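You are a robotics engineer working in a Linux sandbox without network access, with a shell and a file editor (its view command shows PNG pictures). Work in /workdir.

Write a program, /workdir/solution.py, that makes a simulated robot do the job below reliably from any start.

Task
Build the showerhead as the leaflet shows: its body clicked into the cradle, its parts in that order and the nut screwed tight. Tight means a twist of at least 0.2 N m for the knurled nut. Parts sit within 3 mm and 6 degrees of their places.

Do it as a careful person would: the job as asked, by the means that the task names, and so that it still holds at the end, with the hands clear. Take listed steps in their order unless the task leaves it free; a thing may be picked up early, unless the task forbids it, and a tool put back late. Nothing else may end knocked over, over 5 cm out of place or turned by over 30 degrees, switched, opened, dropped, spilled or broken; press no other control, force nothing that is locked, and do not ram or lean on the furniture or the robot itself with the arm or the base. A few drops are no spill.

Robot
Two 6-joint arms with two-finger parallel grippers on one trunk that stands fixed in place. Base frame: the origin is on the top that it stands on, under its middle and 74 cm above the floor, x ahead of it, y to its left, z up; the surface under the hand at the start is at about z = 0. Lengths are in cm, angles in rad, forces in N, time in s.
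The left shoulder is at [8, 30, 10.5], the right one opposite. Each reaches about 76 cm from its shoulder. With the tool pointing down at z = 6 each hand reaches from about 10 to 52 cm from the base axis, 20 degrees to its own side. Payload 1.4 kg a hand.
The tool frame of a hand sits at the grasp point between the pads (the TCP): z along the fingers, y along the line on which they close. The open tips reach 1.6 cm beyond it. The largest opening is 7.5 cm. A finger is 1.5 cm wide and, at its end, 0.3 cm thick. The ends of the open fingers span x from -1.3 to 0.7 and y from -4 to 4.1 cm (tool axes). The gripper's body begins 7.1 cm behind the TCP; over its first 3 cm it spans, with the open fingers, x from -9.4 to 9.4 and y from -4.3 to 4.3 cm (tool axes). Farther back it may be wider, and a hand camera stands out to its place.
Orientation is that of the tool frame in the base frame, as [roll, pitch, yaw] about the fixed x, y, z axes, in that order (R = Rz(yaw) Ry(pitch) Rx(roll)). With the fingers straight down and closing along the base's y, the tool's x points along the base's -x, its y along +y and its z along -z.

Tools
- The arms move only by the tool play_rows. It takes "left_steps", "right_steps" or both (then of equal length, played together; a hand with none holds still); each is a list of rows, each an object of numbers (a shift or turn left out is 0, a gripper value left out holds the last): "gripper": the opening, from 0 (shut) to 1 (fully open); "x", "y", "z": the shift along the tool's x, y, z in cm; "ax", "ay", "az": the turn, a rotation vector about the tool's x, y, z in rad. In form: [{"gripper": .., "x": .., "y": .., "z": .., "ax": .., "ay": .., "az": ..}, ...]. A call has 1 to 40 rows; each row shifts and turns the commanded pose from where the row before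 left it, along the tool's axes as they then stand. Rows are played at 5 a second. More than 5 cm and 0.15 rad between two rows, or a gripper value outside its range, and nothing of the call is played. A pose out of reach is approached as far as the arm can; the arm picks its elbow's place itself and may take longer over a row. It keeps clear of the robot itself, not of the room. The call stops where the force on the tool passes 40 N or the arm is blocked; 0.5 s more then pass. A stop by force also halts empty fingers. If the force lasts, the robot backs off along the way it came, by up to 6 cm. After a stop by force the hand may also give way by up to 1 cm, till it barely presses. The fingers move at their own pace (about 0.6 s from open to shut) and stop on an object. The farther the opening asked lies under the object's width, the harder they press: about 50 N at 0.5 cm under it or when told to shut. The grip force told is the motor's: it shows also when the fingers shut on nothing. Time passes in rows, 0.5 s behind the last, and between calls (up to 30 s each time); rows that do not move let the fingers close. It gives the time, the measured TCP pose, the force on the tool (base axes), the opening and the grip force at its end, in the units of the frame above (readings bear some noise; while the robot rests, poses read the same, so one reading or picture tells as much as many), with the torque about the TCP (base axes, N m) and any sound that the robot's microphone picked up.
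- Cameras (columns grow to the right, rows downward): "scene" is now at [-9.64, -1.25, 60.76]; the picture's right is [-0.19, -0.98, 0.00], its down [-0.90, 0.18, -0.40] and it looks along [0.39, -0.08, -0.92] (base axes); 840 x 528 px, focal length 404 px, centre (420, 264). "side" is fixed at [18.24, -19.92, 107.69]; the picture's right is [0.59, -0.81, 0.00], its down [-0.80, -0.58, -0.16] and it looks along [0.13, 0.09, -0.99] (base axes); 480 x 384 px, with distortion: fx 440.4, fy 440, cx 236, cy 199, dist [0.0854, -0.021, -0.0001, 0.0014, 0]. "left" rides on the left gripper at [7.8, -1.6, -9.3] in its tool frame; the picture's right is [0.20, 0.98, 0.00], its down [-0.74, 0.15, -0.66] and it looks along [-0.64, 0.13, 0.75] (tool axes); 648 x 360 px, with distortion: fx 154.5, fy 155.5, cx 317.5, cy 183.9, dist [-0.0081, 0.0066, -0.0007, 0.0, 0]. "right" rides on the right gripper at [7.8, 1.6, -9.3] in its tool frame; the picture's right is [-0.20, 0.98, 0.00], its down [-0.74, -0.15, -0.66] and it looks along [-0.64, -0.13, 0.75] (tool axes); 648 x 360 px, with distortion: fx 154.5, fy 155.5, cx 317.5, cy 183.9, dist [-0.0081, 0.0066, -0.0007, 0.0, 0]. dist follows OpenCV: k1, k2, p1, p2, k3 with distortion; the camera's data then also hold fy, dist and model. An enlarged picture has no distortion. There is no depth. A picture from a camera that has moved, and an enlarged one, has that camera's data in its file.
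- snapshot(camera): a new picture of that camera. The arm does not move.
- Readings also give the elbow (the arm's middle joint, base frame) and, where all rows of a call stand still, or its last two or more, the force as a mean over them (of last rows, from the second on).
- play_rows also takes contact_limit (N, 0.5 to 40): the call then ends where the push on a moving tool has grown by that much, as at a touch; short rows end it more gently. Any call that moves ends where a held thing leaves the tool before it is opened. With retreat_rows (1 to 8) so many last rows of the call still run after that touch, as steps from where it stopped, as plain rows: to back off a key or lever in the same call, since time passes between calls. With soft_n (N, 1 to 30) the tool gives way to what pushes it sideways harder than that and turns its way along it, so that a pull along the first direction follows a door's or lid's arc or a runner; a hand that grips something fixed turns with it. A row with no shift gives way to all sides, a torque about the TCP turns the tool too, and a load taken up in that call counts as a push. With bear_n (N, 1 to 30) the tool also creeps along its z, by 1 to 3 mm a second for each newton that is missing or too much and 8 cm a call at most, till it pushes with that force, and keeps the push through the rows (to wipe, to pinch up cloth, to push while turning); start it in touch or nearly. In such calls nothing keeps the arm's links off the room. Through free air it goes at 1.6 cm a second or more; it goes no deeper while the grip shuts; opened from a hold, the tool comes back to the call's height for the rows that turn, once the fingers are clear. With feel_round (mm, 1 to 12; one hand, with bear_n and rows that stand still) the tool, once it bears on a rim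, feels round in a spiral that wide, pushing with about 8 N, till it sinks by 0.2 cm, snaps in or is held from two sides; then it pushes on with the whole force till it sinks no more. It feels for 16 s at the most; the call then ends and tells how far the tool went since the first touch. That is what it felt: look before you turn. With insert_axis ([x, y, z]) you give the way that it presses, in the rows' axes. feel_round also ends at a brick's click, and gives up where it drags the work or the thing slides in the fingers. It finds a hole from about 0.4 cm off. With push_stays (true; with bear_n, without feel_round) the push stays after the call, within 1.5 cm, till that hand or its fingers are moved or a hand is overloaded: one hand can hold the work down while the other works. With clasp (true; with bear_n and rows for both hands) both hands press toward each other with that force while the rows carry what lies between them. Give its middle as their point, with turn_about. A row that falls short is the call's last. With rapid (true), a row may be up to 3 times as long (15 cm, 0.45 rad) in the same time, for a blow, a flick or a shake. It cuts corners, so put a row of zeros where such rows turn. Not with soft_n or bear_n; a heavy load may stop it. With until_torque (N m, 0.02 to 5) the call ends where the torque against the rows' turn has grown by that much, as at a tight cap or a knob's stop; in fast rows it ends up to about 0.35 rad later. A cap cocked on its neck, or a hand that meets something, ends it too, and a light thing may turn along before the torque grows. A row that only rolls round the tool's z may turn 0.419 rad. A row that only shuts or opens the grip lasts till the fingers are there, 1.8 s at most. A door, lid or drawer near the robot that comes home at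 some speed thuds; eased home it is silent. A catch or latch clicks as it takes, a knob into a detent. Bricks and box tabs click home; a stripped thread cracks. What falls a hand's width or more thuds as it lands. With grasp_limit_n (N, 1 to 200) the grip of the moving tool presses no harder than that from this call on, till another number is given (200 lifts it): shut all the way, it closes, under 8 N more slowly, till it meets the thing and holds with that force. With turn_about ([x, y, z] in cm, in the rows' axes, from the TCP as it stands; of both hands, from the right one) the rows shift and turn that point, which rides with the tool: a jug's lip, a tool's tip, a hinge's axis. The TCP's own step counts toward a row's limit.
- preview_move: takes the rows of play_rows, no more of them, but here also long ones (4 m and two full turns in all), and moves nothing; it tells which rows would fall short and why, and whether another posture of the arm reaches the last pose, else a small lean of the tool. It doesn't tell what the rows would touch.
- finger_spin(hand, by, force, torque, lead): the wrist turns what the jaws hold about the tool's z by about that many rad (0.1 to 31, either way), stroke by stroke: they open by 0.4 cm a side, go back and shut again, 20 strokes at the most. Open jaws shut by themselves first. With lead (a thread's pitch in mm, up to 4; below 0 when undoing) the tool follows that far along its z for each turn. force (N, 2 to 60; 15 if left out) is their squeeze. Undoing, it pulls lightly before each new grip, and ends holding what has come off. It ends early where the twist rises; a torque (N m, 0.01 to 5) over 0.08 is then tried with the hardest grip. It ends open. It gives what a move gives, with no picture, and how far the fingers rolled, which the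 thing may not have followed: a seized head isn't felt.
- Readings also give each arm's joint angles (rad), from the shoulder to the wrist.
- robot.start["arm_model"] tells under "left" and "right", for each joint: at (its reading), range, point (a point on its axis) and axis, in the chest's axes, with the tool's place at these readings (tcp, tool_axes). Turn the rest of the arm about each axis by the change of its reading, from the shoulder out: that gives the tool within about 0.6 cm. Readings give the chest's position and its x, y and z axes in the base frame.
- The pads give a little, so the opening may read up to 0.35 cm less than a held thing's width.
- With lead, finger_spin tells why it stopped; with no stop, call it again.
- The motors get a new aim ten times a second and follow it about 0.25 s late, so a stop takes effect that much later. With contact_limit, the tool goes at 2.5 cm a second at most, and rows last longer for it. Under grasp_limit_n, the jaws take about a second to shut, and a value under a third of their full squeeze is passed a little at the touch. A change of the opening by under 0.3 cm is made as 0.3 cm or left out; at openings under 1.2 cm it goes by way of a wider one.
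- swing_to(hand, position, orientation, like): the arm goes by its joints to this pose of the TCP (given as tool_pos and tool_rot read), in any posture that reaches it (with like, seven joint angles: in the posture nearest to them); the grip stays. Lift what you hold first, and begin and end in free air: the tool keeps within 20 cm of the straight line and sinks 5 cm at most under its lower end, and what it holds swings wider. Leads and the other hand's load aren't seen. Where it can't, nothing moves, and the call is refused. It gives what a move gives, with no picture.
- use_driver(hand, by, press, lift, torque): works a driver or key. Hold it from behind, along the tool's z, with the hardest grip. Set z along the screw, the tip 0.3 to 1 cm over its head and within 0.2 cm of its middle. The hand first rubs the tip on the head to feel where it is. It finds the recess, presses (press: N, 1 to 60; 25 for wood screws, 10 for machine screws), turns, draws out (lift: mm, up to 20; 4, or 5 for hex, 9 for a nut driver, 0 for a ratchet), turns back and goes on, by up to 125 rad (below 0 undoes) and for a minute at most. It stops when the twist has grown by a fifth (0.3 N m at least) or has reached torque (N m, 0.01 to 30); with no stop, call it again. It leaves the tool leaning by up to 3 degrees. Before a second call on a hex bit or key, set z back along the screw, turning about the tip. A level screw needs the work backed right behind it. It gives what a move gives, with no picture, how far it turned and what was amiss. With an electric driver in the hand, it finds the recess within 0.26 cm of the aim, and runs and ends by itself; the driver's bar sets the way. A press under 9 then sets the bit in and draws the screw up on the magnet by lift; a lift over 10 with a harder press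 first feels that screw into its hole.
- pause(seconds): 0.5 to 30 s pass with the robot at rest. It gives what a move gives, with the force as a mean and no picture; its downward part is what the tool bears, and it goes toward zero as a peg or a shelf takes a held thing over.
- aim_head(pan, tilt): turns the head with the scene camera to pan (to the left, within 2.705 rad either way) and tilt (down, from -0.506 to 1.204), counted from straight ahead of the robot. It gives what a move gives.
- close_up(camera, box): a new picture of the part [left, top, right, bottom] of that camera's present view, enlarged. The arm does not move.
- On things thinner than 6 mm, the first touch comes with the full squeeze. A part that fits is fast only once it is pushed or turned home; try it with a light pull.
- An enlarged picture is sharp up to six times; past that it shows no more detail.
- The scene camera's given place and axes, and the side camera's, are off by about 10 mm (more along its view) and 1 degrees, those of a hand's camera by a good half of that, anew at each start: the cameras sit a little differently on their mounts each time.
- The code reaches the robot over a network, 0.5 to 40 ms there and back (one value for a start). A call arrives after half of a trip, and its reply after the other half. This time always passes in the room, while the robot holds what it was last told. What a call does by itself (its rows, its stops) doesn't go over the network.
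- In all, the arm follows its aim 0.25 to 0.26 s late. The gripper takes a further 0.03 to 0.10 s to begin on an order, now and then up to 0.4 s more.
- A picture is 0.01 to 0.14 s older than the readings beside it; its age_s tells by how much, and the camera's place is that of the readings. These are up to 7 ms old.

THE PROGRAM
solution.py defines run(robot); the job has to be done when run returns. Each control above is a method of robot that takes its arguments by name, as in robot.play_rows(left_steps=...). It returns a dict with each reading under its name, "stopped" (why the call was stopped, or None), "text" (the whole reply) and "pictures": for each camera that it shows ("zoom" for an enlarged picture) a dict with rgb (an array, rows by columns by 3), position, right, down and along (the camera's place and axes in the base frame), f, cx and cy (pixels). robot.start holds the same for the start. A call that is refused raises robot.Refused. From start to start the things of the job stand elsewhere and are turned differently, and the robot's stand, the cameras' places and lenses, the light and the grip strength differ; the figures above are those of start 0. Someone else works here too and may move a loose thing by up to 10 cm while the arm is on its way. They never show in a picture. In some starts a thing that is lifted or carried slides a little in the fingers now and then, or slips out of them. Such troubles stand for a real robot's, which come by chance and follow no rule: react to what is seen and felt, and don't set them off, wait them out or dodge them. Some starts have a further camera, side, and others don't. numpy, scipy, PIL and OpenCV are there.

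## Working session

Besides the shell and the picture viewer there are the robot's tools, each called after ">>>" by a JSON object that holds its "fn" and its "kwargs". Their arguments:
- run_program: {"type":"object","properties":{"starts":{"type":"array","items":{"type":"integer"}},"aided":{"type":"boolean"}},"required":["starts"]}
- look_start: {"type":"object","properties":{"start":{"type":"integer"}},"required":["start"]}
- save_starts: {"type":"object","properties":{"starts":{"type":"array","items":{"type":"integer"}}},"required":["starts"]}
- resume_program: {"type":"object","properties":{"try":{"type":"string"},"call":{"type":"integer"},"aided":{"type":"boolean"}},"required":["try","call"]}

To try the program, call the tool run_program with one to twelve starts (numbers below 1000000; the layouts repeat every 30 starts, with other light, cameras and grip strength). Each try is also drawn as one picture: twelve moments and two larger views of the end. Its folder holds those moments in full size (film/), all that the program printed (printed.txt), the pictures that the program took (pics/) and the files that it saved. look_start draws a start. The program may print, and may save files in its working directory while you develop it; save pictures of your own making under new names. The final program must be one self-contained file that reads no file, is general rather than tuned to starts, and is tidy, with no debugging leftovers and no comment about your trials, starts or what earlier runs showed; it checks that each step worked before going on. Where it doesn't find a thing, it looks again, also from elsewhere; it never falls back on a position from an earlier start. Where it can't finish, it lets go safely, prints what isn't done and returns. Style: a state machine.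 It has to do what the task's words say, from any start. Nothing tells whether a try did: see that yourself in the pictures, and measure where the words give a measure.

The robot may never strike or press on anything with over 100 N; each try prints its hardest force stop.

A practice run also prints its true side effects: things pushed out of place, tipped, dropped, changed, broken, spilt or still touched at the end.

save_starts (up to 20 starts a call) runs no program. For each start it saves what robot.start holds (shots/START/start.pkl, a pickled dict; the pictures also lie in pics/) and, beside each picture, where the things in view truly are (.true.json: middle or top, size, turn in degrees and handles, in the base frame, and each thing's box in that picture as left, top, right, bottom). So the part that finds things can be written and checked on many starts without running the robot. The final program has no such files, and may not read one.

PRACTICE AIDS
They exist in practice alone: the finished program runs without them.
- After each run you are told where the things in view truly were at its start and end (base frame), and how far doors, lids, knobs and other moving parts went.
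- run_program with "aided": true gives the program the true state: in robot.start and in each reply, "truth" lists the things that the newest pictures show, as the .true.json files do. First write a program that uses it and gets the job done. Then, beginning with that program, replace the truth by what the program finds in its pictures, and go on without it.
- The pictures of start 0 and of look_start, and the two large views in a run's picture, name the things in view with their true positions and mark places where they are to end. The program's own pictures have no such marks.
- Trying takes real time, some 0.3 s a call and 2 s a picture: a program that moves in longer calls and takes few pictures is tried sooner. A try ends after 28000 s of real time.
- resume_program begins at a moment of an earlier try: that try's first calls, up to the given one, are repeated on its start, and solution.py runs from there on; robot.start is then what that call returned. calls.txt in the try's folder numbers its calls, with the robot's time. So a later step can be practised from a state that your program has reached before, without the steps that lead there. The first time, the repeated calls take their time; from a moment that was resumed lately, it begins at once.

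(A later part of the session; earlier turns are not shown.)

```bash
cd /workdir && cat src/60_arm.py src/65_cameras.py
```

```text
# ------------------------------------------------------------- arm control

class Rig:
    """The robot, its two arms' state and what it has heard."""

    def __init__(self, robot):
        self.robot = robot
        self.arms = [Arm(self, hand) for hand in ("left", "right")]
        self.sounds = []

    def call(self, name, **arguments):
        try:
            reply = getattr(self.robot, name)(**arguments)
        except self.robot.Refused as refusal:
            raise Setback(f"{name} was refused: {refusal}") from refusal
        self.sounds += [line for line in reply["text"].split("\n") if line.startswith("heard")]
        if "left_tool_pos" in reply:
            for arm in self.arms:
                arm.read(reply)
        return reply


class Arm(Kinematics):
    """Moves one soft arm by aiming its joints past their friction."""

    STIFFNESS = np.array([80, 80, 80, 10, 10, 10.0])  # N m to the radian
    DROOP = np.array([0, 0.003, 0.003, 0, 0, 0])  # how far the joints rest past their aim
    FULL_OPENING = 7.5

    def __init__(self, rig, hand):
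        super().__init__(hand, rig.robot.start)
        self.rig = rig
        self.base_ball = np.array([[*self.origin[:2], 3.0, 9.2]])
        self.command = self.read_pose(rig.robot.start)
        self.angles, self.slack = self.inverse(self.command), np.zeros(6)
        self.read(rig.robot.start)

    def read(self, reply):
        self.reply = reply
        self.opening = reply[self.hand + "_gripper_width"]
        self.observe(self.read_pose(reply))

    def observe(self, nominal):
        angles = self.inverse(nominal)
        if np.isfinite(angles).all():
            self.slack = np.clip(self.slack - (angles - self.angles) / 0.003, -1, 1)
            self.angles = angles

    @property
    def pose(self):
        return self.true_pose(self.angles, self.slack)

    @property
    def aim(self):
        return self.inverse(self.command) + self.DROOP

    @property
    def twist(self):
        """The torque about the vertical with which the nut or the like resists."""
        return self.reply[self.hand + "_wrist_torque"][2]

    def balls(self):
        """Groups of spheres that cover the arm as it stands."""
        return link_balls(*self.chain(self.angles)[:4]) + [
            placed(self.pose, group) for group in hand_balls(self.side, self.opening)]

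    def friction(self, angles):
        """How far each joint's aim can be off before it moves."""
        _, elbow, end, *_ = self.chain(angles)
        overhang = norm((end + elbow / 2 - 1.5 * self.origin)[:2])
        return np.array([6, 6 + 0.4 * overhang, 16, 14.5, 15, 12.5]) * 1e-3

    def sync(self):
        """Makes the commanded pose the measured one."""
        reply, self.command = self.reply, self.read_pose(self.reply)
        self.rig.call("swing_to", hand=self.hand, position=reply[self.hand + "_tool_pos"],
                      orientation=reply[self.hand + "_tool_rot"], like=reply[self.hand + "_joint angles"])

    def play(self, aims, hold=2):
        """Aims the joints at each row of angles in turn."""
        rows, command = [], self.command
        for aim in np.asarray(aims) - self.DROOP:
            if not self.room(aim) > -0.04:
                raise Setback(f"a pose is out of the {self.hand} arm's reach")
            step = unnudge(inv(command) @ self.forward(aim))
            count = 1 + int(max(norm(step[:3]) / 4.5, norm(step[3:]) / 0.135))
            for angles in np.linspace(self.inverse(command), aim, count + 1)[1:]:
                step = unnudge(inv(command) @ self.forward(angles))
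                step = np.r_[step[:3].round(2), step[3:].round(4)]  # as fine as the robot takes them
                command = command @ nudge(step)
                rows.append((dict(zip(("x", "y", "z", "ax", "ay", "az"), step.tolist())), command))
        rows += [({}, command)] * hold
        for first in range(0, len(rows), 40):
            steps, commands = zip(*rows[first:first + 40])
            reply = self.rig.call("play_rows", **{self.hand + "_steps": list(steps)})
            self.command = commands[-1]
            if reply["stopped"] or "as far as the arm can" in reply["text"]:
                self.sync()
                raise Setback(reply["stopped"] or f"the {self.hand} arm fell short")

    def follow(self, path, hold=2):
        """Takes the joints along a path, aiming ahead of it by their friction."""
        steps = np.diff(np.r_[[self.angles], path], axis=0)
        ways = np.clip(steps / (0.03 * abs(steps).max(1, keepdims=True) + 1e-9), -1, 1)
        self.play([angles + 0.9 * way * self.friction(angles) for angles, way in zip(path, ways)], hold)

    def travel(self, corners):
        """Goes from corner to corner, straight in the joints."""
        for goal in corners:
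            distance = norm(self.forward(goal)[:3, 3] - self.forward(self.angles)[:3, 3])
            count = 1 + int(max(abs(goal - self.angles).max() / 0.1, distance / 3))
            self.follow(np.linspace(self.angles, goal, count + 1)[1:], hold=1)

    def line(self, T, step=0.8, turn_step=0.08):
        """Takes the tool straight to a pose."""
        start = self.pose
        way, turn = T[:3, 3] - start[:3, 3], rotvec(start[:3, :3].T @ T[:3, :3])
        count = 1 + int(max(norm(way) / step, norm(turn) / turn_step))
        self.follow(self.true_inverse(np.array([pose(start[:3, :3] @ rot(share * turn), start[:3, 3] + share * way)
                                                for share in np.linspace(0, 1, count + 1)[1:]])))

    def rise(self, by):
        """Lifts the tool straight up. It leans only as far as the joints' ends make it."""
        start, across = self.pose, rz(self.angles[0])[:, 1]
        leans = np.array([rot(angle * across) @ start[:3, :3] for angle in sorted(np.linspace(-1, 1, 101), key=abs)])
        path = []
        for z in np.linspace(0, max(by, 0), 1 + int(np.ceil(max(by, 0) / 0.6)))[1:]:
            options = self.true_inverse(pose(leans, start[:3, 3] + z * UP))
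            path += list(options[self.room(options) > min(0.03, self.room(self.angles))][:1])
        if path:
            self.follow(np.array(path))

    def offset(self, T):
        """The tool's shift and turn from a pose, and how the joints change them."""
        def error(angles):
            now = self.true_pose(angles, self.slack)
            return np.r_[now[:3, 3] - T[:3, 3], rotvec(now[:3, :3] @ T[:3, :3].T)]
        return jacobian(error, self.angles)

    def settle(self, T, tolerance=0.06, tries=9):
        """Nudges the joints until the tool rests on a pose."""
        extra = np.zeros((2, 6))  # what each joint has fallen short by, in either direction
        for _ in range(tries):
            error, J = self.offset(T)
            turned = norm(error[3:]) > 0.022
            if norm(error[:3]) < tolerance and not turned:
                break
            wanted = -np.linalg.solve(J, error) * turned
            wanted[3:] *= abs(wanted[3:]) > 0.003
            wanted[:3] = -np.linalg.solve(J[:3, :3], error[:3] + J[:3, 3:] @ wanted[3:])
            wanted[:3] *= abs(wanted[:3]) * norm(J[:3, :3].T) > 0.45 * tolerance
            before, friction, way = self.angles, self.friction(self.angles), np.sign(wanted)
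            which = (way > 0).astype(int), np.arange(6)
            idle = np.clip(self.aim - before, -friction / 2, friction / 2)
            self.play([before + np.where(way, wanted + way * (0.8 * friction + extra[which]), idle)])
            moved = (self.angles - before) * way
            short = abs(wanted) - moved
            extra[which] += np.where((moved < 0.0004) & (way != 0), np.maximum(short, 0.1 * friction), short)

    def bear(self, T, force):
        """Pushes straight down with about this force, at the place and turn of pose T."""
        T = shift(z=self.pose[2, 3] - T[2, 3]) @ T
        angles = self.true_inverse(T)
        give = -force / 100 * self.offset(T)[1][2] / self.STIFFNESS
        aim = angles + give + 0.9 * np.clip(give / 0.003, -1, 1) * self.friction(angles)
        count = 1 + int(norm(self.forward(aim)[:3, 3] - self.command[:3, 3]) / 0.35)
        self.play(np.linspace(self.aim, aim, count + 1)[1:], hold=3)

    def relax(self):
        """Takes off whatever push or twist the arm is giving."""
        self.play([self.angles])

    def grip(self, opening, force=200):
        """Opens or shuts the fingers and waits till they stand."""
        rows = [{"gripper": float(np.clip(opening / self.FULL_OPENING, 0, 1))}, {}]
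        self.rig.call("play_rows", **{self.hand + "_steps": rows}, grasp_limit_n=force)
        for _ in range(6):
            before = self.opening
            if abs(before - opening) < 0.1:
                break
            self.rig.call("pause", seconds=0.5)
            if abs(self.opening - before) < 0.08:
                break


# ----------------------------------------------------------------- cameras

@dataclass
class Sighting:
    """The cradle as one picture shows it."""
    state: tuple  # what the camera's pose follows from
    relative: np.ndarray  # the cradle's pose in the camera's frame
    weight: np.ndarray  # turns its misfit into standard deviations

    @classmethod
    def of(cls, state, view, fit, unsteadiness):
        """unsteadiness is the part of the camera's shift and turn that no model explains."""
        relative = inv(view.camera) @ fit.pose
        _, J = jacobian(lambda x: unnudge(inv(relative) @ nudge(x) @ relative), np.zeros(6))
        doubt = np.linalg.inv(fit.information + 1e-3 * np.eye(6)) + J * np.repeat(unsteadiness, 3) ** 2 @ J.T
        return cls(state, relative, np.linalg.inv(np.linalg.cholesky(doubt)))

    def misfit(self, camera, cradle):
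        return self.weight @ unnudge(inv(self.relative) @ inv(camera) @ cradle)


def adjust(misfits, prior, spread):
    """Robust least squares. misfits(x) has a row for each sighting; gives x and its covariance."""
    x = np.zeros(len(prior))
    for tolerance in (1e3, 30, 10, 5, 5, 5):
        errors, J = jacobian(lambda x: misfits(prior + x * spread), x, 1e-4)
        weights = 1 / (1 + (norm(errors) / tolerance) ** 2)
        errors, J = (errors * weights[:, None]).ravel(), (J * weights[:, None, None]).reshape(-1, len(x))
        covariance = np.linalg.inv(J.T @ J + np.eye(len(x)))
        x = x - covariance @ (J.T @ errors + x)
    return prior + x * spread, covariance * np.outer(spread, spread)


def given_pose(picture):
    axes = np.stack([picture["right"], picture["down"], picture["along"]], 1)
    return pose(Rotation.from_matrix(axes).as_matrix(), picture["position"])


class Camera:
    """Takes enlarged pictures of places in the world."""

    MASK_MARGIN = 0.0

    def __init__(self, rig, name):
        picture = rig.robot.start["pictures"][name]
        self.rig, self.name = rig, name
        self.size = np.array(picture["rgb"].shape[1::-1])
        self.f, self.centre = picture["f"], np.array([picture["cx"], picture["cy"]])
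        self.gains = white_balance(picture)

    def pixels(self, camera, points):
        local = apply(inv(camera), points)
        return self.centre + self.f * local[..., :2] / np.maximum(local[..., 2:], 1.0)

    def picture(self, box):
        return self.rig.call("close_up", camera=self.name, box=[int(edge) for edge in box])["pictures"]["zoom"]

    def look(self, points=None):
        """A view that takes in these points, or all there is; the robot's own parts are left out."""
        box = (0, 0, *self.size)
        if points is not None:
            pixels = self.pixels(self.pose, points)
            low = np.clip(pixels.min(0) - 6, 0, self.size - 40)
            box = (*low, *np.clip(pixels.max(0) + 6, low + 40, self.size))
        picture = self.picture(box)
        self.note(given_pose(picture))
        view = View(picture, self.pose, self.gains)
        for balls in [MAST, MAST_FOOT] + [group for arm in self.rig.arms for group in arm.balls()]:
            view.hide(balls, self.MASK_MARGIN)
        return view

    def look_round(self, T, radius, height):
        return self.look(apply(shift(*T[:3, 3]), np.r_[ring(radius), ring(radius, height)]))

    def sight_cradle(self, guess, doubt):
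        """Finds the cradle's board within doubt (cm) of a guess."""
        view = self.look(apply(guess, corners(CRADLE.LO - (doubt + 1, doubt + 1, 0), CRADLE.HI + doubt + 1)))
        _, T = view.spot(CRADLE, guess[:2, 3], doubt, heading(guess) + np.linspace(-0.03, 0.03, 9) * doubt, count=1)[0]
        return view, view.fit(CRADLE, T, [2, 2, 2, 0.1, 0.1, 0.1], 1.2)


class Head(Camera):
    """The scene camera."""

    MASK_MARGIN = 0.3
    PIVOT = np.array([-14.0, 0.0, 61.0])

    def __init__(self, rig):
        super().__init__(rig, "scene")
        self.given, self.seat = given_pose(rig.robot.start["pictures"]["scene"]), np.zeros(6)

    @property
    def pose(self):
        return self.given @ nudge(self.seat)

    def note(self, given):
        self.given = given

    def turn(self, pan, tilt):
        self.rig.call("aim_head", pan=float(np.clip(pan, -2.7, 2.7)), tilt=float(np.clip(tilt, -0.5, 1.2)))
        return self.look()

    def face(self, point, pan=0.0, tilt=0.0):
        x, y, z = point - self.PIVOT
        return self.turn(np.arctan2(y, x) + pan, np.arctan2(-z, np.hypot(x, y)) + tilt)

    def calibrate(self, cradle):
        """Learns how the camera sits from views of the cradle, and gives the cradle's pose."""
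        sightings = []
        for pan, tilt in ((0, 0), (0.8, 0), (-0.8, 0), (0.4, -0.25), (-0.4, -0.25)):
            self.face(apply(cradle, (CRADLE.MIDDLE, 0, 0)), pan, tilt)
            view, fit = self.sight_cradle(cradle, 4.0)
            if fit.share > 0.5:
                sightings.append(Sighting.of((self.given,), view, fit, (0.03, 0.0007)))
        if len(sightings) < 3:
            raise Setback("the head camera does not see the cradle well")
        x, _ = adjust(lambda x: np.array([s.misfit(s.state[0] @ nudge(x[:6]), flat(*x[6:])) for s in sightings]),
                      np.r_[np.zeros(6), cradle[:2, 3], heading(cradle)],
                      np.array([0.8, 0.8, 1.5, 0.02, 0.02, 0.02, 10, 10, 1]))
        self.seat = x[:6]
        return flat(*x[6:])


class HandCamera(Camera):
    """The camera on a gripper. Its views of the cradle teach the arm's true model."""

    MASK_MARGIN = 0.12
    UNSTEADINESS = (0.035, 0.001)

    def __init__(self, rig, arm):
        super().__init__(rig, arm.hand)
        self.arm, self.sightings = arm, []
        self.covariance = np.diag(arm.SPREAD ** 2)
        rig.call("pause", seconds=1.5)
        self.mount = inv(arm.read_pose(arm.reply)) @ given_pose(self.picture((0, 0, *self.size)))

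    def pose_at(self, angles, slack, errors):
        return self.arm.true_pose(angles, slack, errors) @ self.mount @ nudge(errors[self.arm.SEAT])

    @property
    def pose(self):
        return self.pose_at(self.arm.angles, self.arm.slack, self.arm.errors)

    def note(self, given):
        self.arm.observe(given @ inv(self.mount))

    def learn(self, view, fit, cradle):
        arm = self.arm
        self.sightings.append(Sighting.of((arm.angles, arm.slack), view, fit, self.UNSTEADINESS))
        angles, slack = map(np.array, zip(*(s.state for s in self.sightings)))
        arm.errors, self.covariance = adjust(
            lambda errors: np.array([s.misfit(camera, cradle) for s, camera
                                     in zip(self.sightings, self.pose_at(angles, slack, errors))]),
            arm.PRIOR, arm.SPREAD)

    def cradle_here(self, cradle, hidden):
        """The cradle's pose as the arm's model has it just here; hidden are spheres in the way."""
        view = self.look(apply(cradle, corners(CRADLE.LO - 1, CRADLE.HI + 1)))
        for balls in hidden:
            view.hide(balls, 0.2)
        fit = view.fit(CRADLE, cradle, [0.1, 0.1, 0.1, 0.003, 0.003, 0.003], 0.5, cradle @ shift(z=8))
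        return fit.pose if fit.share > 0.4 else cradle

    def lookouts(self, points, count=4000):
        """Joint angles from which all these points show, clear of the fingers."""
        arm, random, middle = self.arm, np.random.default_rng(1), points.mean(0)
        places = middle + random.uniform((-14, -14, 10), (14, 14, 20), (count, 3))
        yaw, tilt, roll = random.uniform((-1.7, -0.4, -0.45), (1.7, 0.7, 0.45), (count, 3)).T
        bearing = np.arctan2(*(middle - arm.origin)[1::-1])
        angles = arm.true_inverse(pose(rz(bearing) @ ry(-tilt) @ rx(roll) @ rz(yaw) @ DOWN, places))
        angles = angles[arm.room(angles) > 0.12]
        cameras = self.pose_at(angles, 0.0, arm.errors)
        pixels = self.pixels(cameras, points) / self.size
        framed = ((pixels > (0.12, 0.06)) & (pixels < (0.88, 0.66))).all((1, 2))
        return angles[framed & (norm(cameras[:, :3, 3] - middle) < 30)]

    def most_telling(self, lookouts):
        """The index of the lookout whose view would teach most."""
        errors = self.arm.errors
        here = inv(self.pose_at(lookouts, 0.0, errors))
        _, J = jacobian(lambda x: unnudge(here @ self.pose_at(lookouts, 0.0, x)), errors)
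        J = J / np.repeat(self.UNSTEADINESS, 3)[:, None] / 2
        return np.linalg.slogdet(np.eye(6) + J @ self.covariance @ J.swapaxes(1, 2))[1].argmax()
```

```bash
cd /workdir && cat src/70_survey.py src/75_holds.py
```

```text
# ---------------------------------------------------------- finding things

def cloud(T, points):
    """Points in frame T as spheres without size."""
    return np.c_[apply(T, points), np.zeros(len(points))]


class Survey:
    """Finds the cradle, the leaflet, the wall and the loose parts."""

    PATCH = 16.0
    MESH = 0.06  # the strainer's face is marked more than this, the filter's less

    def __init__(self, rig, room):
        self.rig, self.room, self.head = rig, room, Head(rig)
        self.cells = self.unseen = np.zeros((0, 3))

    def panorama(self):
        return [self.head.turn(pan, 1.1) for pan in (0, -1.2, 1.2)]

    def best_in(self, views, thing, reach, yaws):
        score, T = max((view.spot(thing, (30, 0), reach, yaws, count=1)[0] for view in views), key=lambda m: m[0])
        if score < 0.4:
            raise Setback(f"the {thing.name} is not in sight")
        return T

    def find_cradle(self):
        cradle = self.head.calibrate(self.best_in(self.panorama(), CRADLE, 40, np.arange(24) * PI / 24))
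        self.head.face(apply(cradle, (CRADLE.MIDDLE, 0, 0)))
        view = self.head.look(apply(cradle, corners(CRADLE.LO - 2, CRADLE.HI + 4)))

        def pegs(T):
            spots = [np.c_[annulus(0, 1.1) + (CRADLE.PEG, y), np.full(len(annulus(0, 1.1)), 2.6)]
                     for y in (-CRADLE.PEG, CRADLE.PEG)]
            grey = view.sample(view.rgb, view.project(apply(T, np.array(spots)))).mean(-1)
            return (grey.std(1) / grey.mean(1)).min()

        self.room.places[CRADLE] = max(cradle, cradle @ flat(2 * CRADLE.MIDDLE, 0, PI), key=pegs)

    def find_leaflet(self):
        """Finds the leaflet's stand, and the wall where the bench ends behind it."""
        views, cradle = self.panorama(), self.room.places[CRADLE]
        stand = self.best_in(views, LEAFLET, 55, np.arange(72) * PI / 36)
        self.head.face(stand[:3, 3])
        view = self.head.look(apply(stand, corners((-25, -14, 0), (25, 0, 13))))
        stand = self.room.places[LEAFLET] = view.fit(LEAFLET, stand, [1.5, 1.5, 0, 0, 0, 0.08], 2.0).pose
        behind = cradle if apply(inv(cradle), stand[:3, 3])[1] > 0 else cradle @ flat(0, 0, PI)
        back = apply(inv(behind) @ stand, [(-21, LEAFLET.BACK, 0), (21, LEAFLET.BACK, 0)])[:, 1].max()
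        strips = np.stack(np.meshgrid(np.arange(-60, 60.0), back + np.arange(0, 10, 0.5), [0]), -1)[:, :, 0]
        bench = np.max([view.tinted(apply(behind, strips), "bench") for view in views], 0).mean(1)
        wall = back + 0.5 * (bench > 0.5 * bench[0]).sum()
        self.room.walls = [solid(behind, [(0, -1, 0)], [(0, wall, 0)])]
        cells = np.insert(patch(-25, 90, -75, 75, 4.0), 2, 0, 1)
        within = cdist(cells, [arm.origin for arm in self.rig.arms]).min(1) < 80
        self.cells = cells[within & (self.room.walls[0].distance(cells) > 0)
                           & (solids_of(LEAFLET, stand)[0].distance(cells) > 0)]
        green = np.max([view.tinted(self.cells[:, None] + ring(1.0), "bench").min(1) for view in views], 0) > 0.5
        inside = Delaunay(self.cells[green, :2]).find_simplex(self.cells[:, None, :2] + ring(4.0)[:, :2]) >= 0
        self.cells, self.room.bench = self.cells[inside.any(1)], self.cells[inside.all(1)]

    def mask(self, view, sought):
        """Leaves out the fixtures and the known parts other than the one that is sought."""
        view.hide(cloud(self.room.places[LEAFLET], [LEAFLET.face(x, z) for x in (-21, 21) for z in (0, 26.5)]))
        for arm in self.rig.arms:
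            view.hide(cloud(shift(*arm.origin[:2]), corners(*BASE_PLATE)), 0.3)
            view.hide(np.array([[*arm.origin[:2], z, 4.0] for z in (3, 11)]))
        for part in set(STEPS) & set(self.room.places) - {sought}:
            for balls in balls_of(part):
                view.hide(placed(self.room.places[part], balls))
        return view

    def lookouts(self, camera, points):
        """Postures with room to spare from which a hand camera sees these points."""
        arm, angles = camera.arm, camera.lookouts(points)
        if not len(angles):
            return angles
        gaps = self.room.clearance(arm, angles, arm.FULL_OPENING, self.room.obstacles(arm), clutter=BODY.TIP)
        return angles[gaps > self.room.MARGIN]

    def reach(self, arm, angles):
        """Whether the arm got to a posture."""
        try:
            arm.travel(self.room.route(arm, angles))
        except Setback:
            return False
        return True

    def calibrate(self, camera):
        """Whether an arm's errors could be learnt from its camera's views of the cradle."""
        cradle, misses = self.room.places[CRADLE], 0
        lookouts = self.lookouts(camera, apply(cradle, corners(CRADLE.LO, CRADLE.HI)))
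        while len(lookouts) and len(camera.sightings) < 9 and misses < 7:
            best = camera.most_telling(lookouts)
            if self.reach(camera.arm, lookouts[best]):
                self.rig.call("pause", seconds=0.5)
                view, fit = camera.sight_cradle(cradle, 5.0 if len(camera.sightings) < 3 else 2.0)
                if fit.share > 0.55:
                    camera.learn(view, fit, cradle)
                else:
                    misses += 1
            else:
                misses += 2
            lookouts = np.delete(lookouts, best, 0)
        self.park(camera.arm)
        return len(camera.sightings) >= 5

    def examine(self, camera, part, guess):
        """A close look at what may be a part: how sure it is, and the part's pose."""
        view = self.mask(camera.look_round(guess, part.radius + 2.5, part.height), part)
        score, T = view.spot(part, guess[:2, 3], 1.5, z=guess[2, 3], count=1)[0]
        fit = view.fit(part, T, [0.5, 0.5, 0.15, 0.005, 0.005, 0], 0.7)
        T = flat(*fit.pose[:2, 3], heading(guess), fit.pose[2, 3])
        if part in (STRAINER, FILTER) and (view.marks(T) > self.MESH) != (part is STRAINER):
            score = 0.0
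        return np.sqrt(score) * fit.share, T

    def aim_handle(self, camera, T, span):
        """The body's pose with its handle's direction found within span of the guess."""
        ends = ring(21.0, 2.0, 60)[abs(wrap(np.arange(60) * PI / 30)) < span + 0.2]
        view = camera.look(apply(T, np.r_[ring(BODY.radius), ends]))
        turn, score = view.handle_yaw(T, np.arange(-span, span, 0.01))
        return score, T @ flat(0, 0, turn)

    def scan(self, camera, parts, centre, reach):
        """Looks for parts near a place, notes those it finds and gives the view."""
        view = camera.look_round(shift(*centre[:2]), 1.4 * reach + 5, 5.0)
        for part in parts:
            for score, guess in self.mask(view, part).spot(part, centre, reach):
                if score > 0.2:
                    sureness, T = self.examine(camera, part, guess)
                    if sureness > 0.55 and part is BODY:
                        sureness, T = self.aim_handle(camera, T, PI)
                        sureness += 0.2
                    if sureness > 0.55:
                        self.room.places[part] = T
                        break
        return view

    def missing(self, parts):
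        return [part for part in parts if part not in self.room.places]

    def sweep(self, parts):
        """Scans patch after patch of the bench that has not been seen yet."""
        left = self.unseen
        while len(left) and self.missing(parts):
            near = abs(left[:, None, :2] - left[None, :, :2]).max(-1) <= self.PATCH
            best = (near.sum(1) / (30 + norm(left - self.room.places[CRADLE][:3, 3]))).argmax()
            self.head.face(left[best])
            view = self.scan(self.head, self.missing(parts), left[best], self.PATCH + 2)
            around = view.project(self.unseen[:, None] + ring(4.0, count=6))
            seen = ((view.sample(view.open, around) > 0.5).all(1)
                    & (abs(self.unseen - left[best]).max(1) <= self.PATCH))
            self.unseen, left = self.unseen[~seen], left[~near[best]]

    def search(self, parts):
        """Finds parts anywhere, with the arms moved aside this way and that."""
        self.unseen = self.cells
        for attempt in range(4):
            if not self.missing(parts) or not len(self.unseen):
                break
            if attempt:
                for arm in self.rig.arms:
                    self.stand_aside(arm, self.unseen)
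            self.sweep(parts)

    def relocate(self, camera, part, last):
        """Whether a part shows at or near its last place."""
        self.room.places.pop(part, None)
        self.scan(camera, [part], last[:3, 3], 12.0)
        return part in self.room.places

    def peer(self, camera, part, near):
        """Looks for a part with a hand camera, first where the head could not see."""
        hidden = cdist(self.cells, np.r_[self.unseen, [near]]).min(1) < 3
        cells = self.cells[(norm(self.cells - near) * np.where(hidden, 0.3, 1)).argsort()]
        for _ in range(12):
            if part in self.room.places or not len(cells):
                break
            lookouts = self.lookouts(camera, cells[0] + ring(8.0))
            if len(lookouts) and self.reach(camera.arm, lookouts[norm((lookouts - camera.arm.angles) * LEVERS).argmin()]):
                self.scan(camera, [part], cells[0], 12.0)
            cells = cells[norm(cells - cells[0]) > 11]
        self.park(camera.arm)

    def locate(self, part, hand_cameras):
        """Whether a loose part is found, near its last place or anywhere. If the last place
        is hidden from the head, it is kept for the hand camera to check."""
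        last = self.room.places.get(part)
        if last is not None:
            view = self.mask(self.head.face(last[:3, 3]), part)
            around = np.r_[ring(part.radius + 1), ring(part.radius + 1, part.height)]
            hidden = view.sample(view.open, view.project(apply(last, around))).min() < 0.5
            if not self.relocate(self.head, part, last) and hidden:
                self.room.places[part] = last
        self.search([part])
        for camera in hand_cameras:
            if part not in self.room.places:
                self.peer(camera, part, (self.room.places[CRADLE] if last is None else last)[:3, 3])
        return part in self.room.places

    def stand_aside(self, arm, points):
        """Parks an arm where it hides and overhangs as few of these points as it can."""
        postures = np.array([(swivel, lift, elbow, min(-0.2, -0.3 - lift - elbow), 0, 0)
                             for swivel in np.linspace(-2.4, 2.4, 25)
                             for lift in (-0.7, -0.35, 0, 0.3) for elbow in (-0.5, -0.15, 0.2, 0.5)])
        gaps = self.room.clearance(arm, postures, arm.FULL_OPENING, self.room.obstacles(arm), clutter=BODY.TIP)
        compact = norm((arm.forward(postures)[:, :3, 3] - arm.origin)[:, :2]) < 38
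        postures = postures[compact & (arm.room(postures) > 0.1) & (gaps > self.room.MARGIN + 0.5)]
        if not len(postures) or not len(points):
            return
        balls = np.concatenate(link_balls(*arm.chain(postures)[:4]) + [
            placed(arm.forward(postures), np.r_[GRIPPER, [(0, 0, -2, 4)]])], 1)
        eye = self.head.pose[:3, 3]
        growth = eye[2] / np.maximum(eye[2] - balls[..., 2:3], 5)
        shadows = (balls - np.r_[eye, 0]) * growth + np.r_[eye, 0]
        costs = np.array([(cdist(shadow[:, :2], points[:, :2]) < shadow[:, 3:] + 3).any(0).mean()
                          + 0.5 * (cdist(above[:, :2], points[:, :2]) < above[:, 3:] + 8).any(0).mean()
                          for shadow, above in zip(shadows, balls)])
        costs += 0.0003 * norm((postures - arm.angles) * LEVERS)
        for posture in postures[costs.argsort()[:3]]:
            if self.reach(arm, posture):
                break

    def park(self, arm):
        """Takes an arm away from the work."""
        cradle = self.room.places[CRADLE][:3, 3]
        work = self.cells[(norm(self.cells - cradle) < 30) | (abs(self.cells[:, 1]) < 20) & (self.cells[:, 0] < 35)]
        loose = [T[:3, 3] + ring(5.0) for thing, T in self.room.places.items() if thing in STEPS]
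        self.stand_aside(arm, np.concatenate([work] + loose))


# -------------------------------------------------------- ways to take hold

TILTS = (0.0, 0.15, -0.15, 0.3, -0.3, 0.45, -0.45, 0.6, 0.75)  # about the line on which the fingers close
TURNS = np.arange(32) * PI / 16
PAD = np.array([0.15, 0.0, 1.05])  # where the pads bear, in the tool frame
SPINDLE_TIP = BODY.seat + BODY.TIP
PRESS_OPENING, HOOK_OPENING = 1.3, 4.4
LINE_OF_SIGHT = np.linspace(0.2, 0.8, 8)[:, None] * (7.8, -1.6, -9.3)  # from the fingers to the hand camera


def grip_of(part, tilt, turn=0.0):
    """The tool's pose in the frame of a part that it holds."""
    height = part.pad + 0.55 * (np.cos(tilt) + abs(np.sin(tilt)) - 1)
    return pose(rz(turn) @ ry(-tilt) @ DOWN, height * UP) @ pose(p=-PAD)


def fingertips(tilt):
    """The tool's pose when the ends of its fingers press on the origin."""
    return pose(ry(-tilt) @ DOWN) @ shift(-0.2 - 0.45 * np.sign(tilt), 0, -1.6)


def open_for(part):
    return min(part.width + 2.0, Arm.FULL_OPENING)


def lift_of(part):
    """How far over its place on the bench a part is approached and left."""
    return 5.5 if part is BODY else 4.0


def stations_at_work(part):
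    """Poses that a part passes on its way in, in the frame of its place over the cradle."""
    if part is BODY:
        return [shift(z=z) for z in (5.5, 3.0, BODY.seat)]
    if part is NUT:
        return [flat(0, 0, turn, z) for turn in (0, -1.2) for z in (SPINDLE_TIP + 1.8, SPINDLE_TIP - 0.3)]
    return [shift(z=z) for z in (SPINDLE_TIP + 1.8, 7.0, max(part.seat + 0.15, 5.0))]


@dataclass
class Hold:
    """An arm, its grip on a part, and the part's frame at the place where it is taken or put."""
    cost: float
    arm: Arm
    grip: np.ndarray
    place: np.ndarray

    def tool(self, z=0.0):
        return shift(z=z) @ self.place @ self.grip


class Holds:
    """Weighs the arms, tilts and turns with which a part can be handled."""

    def __init__(self, room):
        self.room = room
        self.arms = []
        self.mishaps = []  # (arm, tool pose) where something went wrong

    def costs(self, arm, tools, opening, ignore=()):
        """What it costs to pass through each set of tool poses (last axis); inf if it cannot be done."""
        angles = arm.true_inverse(tools)
        spare = arm.room(angles).min(-1)
        gaps, possible = np.full(spare.shape, -1.0), spare > 0.07
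        solids = self.room.obstacles(arm, ignore, parked=True)
        if possible.any():
            gaps[possible] = self.room.clearance(
                arm, angles[possible].reshape(-1, 6), opening, solids).reshape(-1, tools.shape[-3]).min(1)
        wrist = np.nan_to_num(angles[..., 0, 4:]) ** 2 @ (1.0, 0.15)
        tilt = np.arccos(np.clip(-tools[..., 0, 2, 2], -1, 1))
        sight = distance_to(solids, apply(tools[..., 0, :, :], LINE_OF_SIGHT * (1, arm.side, 1))).min(-1)
        base = gap_to([Balls(arm.base_ball)], placed(tools[..., 0, :, :], HAND_CAMERA * (1, arm.side, 1, 1)))
        costs = (0.15 / np.clip(spare, 0.07, 0.5) + 0.6 / np.clip(gaps + 0.2, 0.2, 2) + wrist + 3 * tilt ** 2
                 + 1.5 * ramp(sight, 1.5, 0.5) + 2 * ramp(base, 4.0, 0.5))
        for T in (T for other, T in self.mishaps if other is arm):
            costs += 0.2 + 1.5 * ((norm(tools[..., :3, 3] - T[:3, 3]) < 1.5)
                                  & (abs(tools[..., :3, :3] - T[:3, :3]).max((-1, -2)) < 0.35)).any(-1)
        return np.where(gaps > 0.08, costs, np.inf)

    def table(self, arm, part, grips, place, stations, opening):
        """For each grip its cost at a place, and the part's frame there; round parts may have any turn."""
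        frames = place @ pose(rz(np.zeros(1) if part is BODY else TURNS))
        tools = frames[:, None] @ np.array(stations) @ np.array(grips)[:, None, None]
        costs = self.costs(arm, tools, opening, [part])
        return costs.min(1), frames[costs.argmin(1)]

    def on_bench(self, arm, part, grips, place):
        return self.table(arm, part, grips, place, [shift(z=z) for z in (0, 1.5, lift_of(part))], open_for(part))

    def at_work(self, arm, part, grips):
        return self.table(arm, part, grips, self.room.places[CRADLE], stations_at_work(part), part.width + 0.5)

    def grips(self, part):
        """All grips on a part and what speaks against each: a handle droops least along the
        line on which the fingers close, and is hidden under the hand."""
        if part is BODY:
            grips = np.array([grip_of(part, tilt, turn) for tilt in TILTS for turn in TURNS])
            return grips, grips[:, 0, 0] ** 2 * np.where(grips[:, 0, 0] > 0, 0.6, 1.5)
        return np.array([grip_of(part, tilt) for tilt in TILTS]), 0.0

    def direct(self, part, place):
        """The best hold that serves both at the part's place and at the cradle."""
        (grips, drawbacks), holds = self.grips(part), []
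        for arm in self.arms:
            costs, frames = self.on_bench(arm, part, grips, place)
            costs = costs + drawbacks + self.at_work(arm, part, grips)[0]
            holds.append(Hold(costs.min(), arm, grips[costs.argmin()], frames[costs.argmin()]))
        return min(holds, key=lambda hold: hold.cost)

    def free_spots(self, part):
        """Poses on the bench round the cradle where a part can be put down for a moment."""
        cradle = self.room.places[CRADLE]
        solids = self.room.obstacles(None, [part], parked=True) + [Balls(MAST_FOOT)]
        spots = np.array([flat(*apply(cradle, (x, y, 0))[:2], heading(cradle) + turn)
                          for x, y in patch(-22, 35, -19, 19, 4.75)
                          for turn in (TURNS[::4] if part is BODY else [0])])
        balls = placed(spots, np.concatenate(balls_of(part)))
        return spots[(gap_to(solids, balls) > 3.0) & self.room.on_bench(balls[..., :3]).all(1)]

    def via(self, part, place, takers):
        """The best first hold and spot from which the part can then go in directly.
        takers are (arm, grips, their costs, the part's frames) where it is now."""
        best = Hold(np.inf, None, None, None), None
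        spots = self.free_spots(part)
        detours = (norm(spots[:, :3, 3] - place[:3, 3]) + norm(spots[:, :3, 3] - self.room.places[CRADLE][:3, 3])) / 40
        tried = 0
        for index in detours.argsort():
            options = [(costs + self.on_bench(arm, part, grips, spots[index])[0], arm, grips, frames)
                       for arm, grips, costs, frames in takers if len(grips)]
            for costs, arm, grips, frames in options:
                if costs.min() + detours[index] < best[0].cost:
                    tried += 1
                    cost = costs.min() + detours[index] + self.direct(part, spots[index]).cost
                    if cost < best[0].cost:
                        best = Hold(cost, arm, grips[costs.argmin()], frames[costs.argmin()]), spots[index]
            if tried > 25 and best[1] is not None:
                break
        return best

    def choose(self, part, place):
        """The hold to take a part with, and the spot to put it on first, if any."""
        direct = self.direct(part, place)
        if direct.cost < 9:
            return direct, None
        (grips, drawbacks), takers = self.grips(part), []
        for arm in self.arms:
            costs, frames = self.on_bench(arm, part, grips, place)
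            good = np.isfinite(costs)
            takers.append((arm, grips[good], (costs + drawbacks)[good], frames[good]))
        hold, spot = self.via(part, place, takers)
        return (hold, spot) if hold.cost - 6 < direct.cost else (direct, None)

    def hook(self, place):
        """The best way to hook one finger into the body's cup, and the shift that draws it nearer."""
        best = Hold(np.inf, None, None, None), None
        fixed = solids_of(CRADLE, self.room.places[CRADLE]) + solids_of(LEAFLET, self.room.places[LEAFLET])
        for arm, tilt, side, veer, length in itertools.product(
                self.arms, (0.6, 0.75, 0.87, 1.0), (-1, 1), np.linspace(-0.6, 0.6, 5), (17, 23)):
            frame = flat(*place[:2, 3], np.arctan2(*(place[:3, 3] - arm.origin)[1::-1]))
            grip = (pose(ry(-tilt) @ rz(side * PI / 2) @ DOWN, (-3.0, 0, BODY.RIM - 0.85))
                    @ shift(-0.2, side * HOOK_OPENING / 2, -1.6))
            pull = frame[:3, :3] @ rz(veer) @ (-length, 0, 0)
            frames = pose(p=np.array([3 * UP, 0 * UP, pull / 2, pull])) @ frame
            gap = gap_to(fixed, placed(frames, balls_of(BODY)[0])).min()
            cost = (self.costs(arm, (frames @ grip)[None], HOOK_OPENING, STEPS)[0] + abs(veer) + 3 * ramp(gap, 4, 0)
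                    + 2 * ramp(norm((frames[-1, :3, 3] - arm.origin)[:2]), 56, 64))
            if cost < best[0].cost:
                best = Hold(cost, arm, grip, frame), pull
        return best

    def presser(self, part, present):
        """The best way to put the fingertips on a part on the spindle; rather with the present arm."""
        grips, top, holds = np.array([fingertips(tilt) for tilt in TILTS]), part.seat + part.height, []
        for arm in self.arms:
            costs, frames = self.table(arm, part, grips, self.room.places[CRADLE],
                                       [shift(z=z) for z in (SPINDLE_TIP + 1.8, 6.5, top)], PRESS_OPENING)
            holds.append(Hold(costs.min() + 2 * (arm is not present), arm, grips[costs.argmin()], frames[costs.argmin()]))
        return min(holds, key=lambda hold: hold.cost)

    def screwer(self):
        """The best hold for the nut, framed at the start of a stroke, and the stroke's length."""
        frames, best = self.room.places[CRADLE] @ pose(rz(TURNS)), (Hold(np.inf, None, None, None), 0)
        stations = np.array([shift(z=z) for z in (NUT.seat, SPINDLE_TIP + 1.0)])
        for arm, tilt in itertools.product(self.arms, TILTS):
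            grip = grip_of(NUT, tilt)
            costs = self.costs(arm, frames[:, None] @ stations @ grip, open_for(NUT), [NUT])
            for steps in range(3, 16):
                worst = np.max([np.roll(costs, back) for back in range(steps + 1)], 0) + 40 / steps + 8 * abs(tilt)
                if worst.min() < best[0].cost:
                    best = Hold(worst.min(), arm, grip, frames[worst.argmin()]), TURNS[steps]
        return best
```

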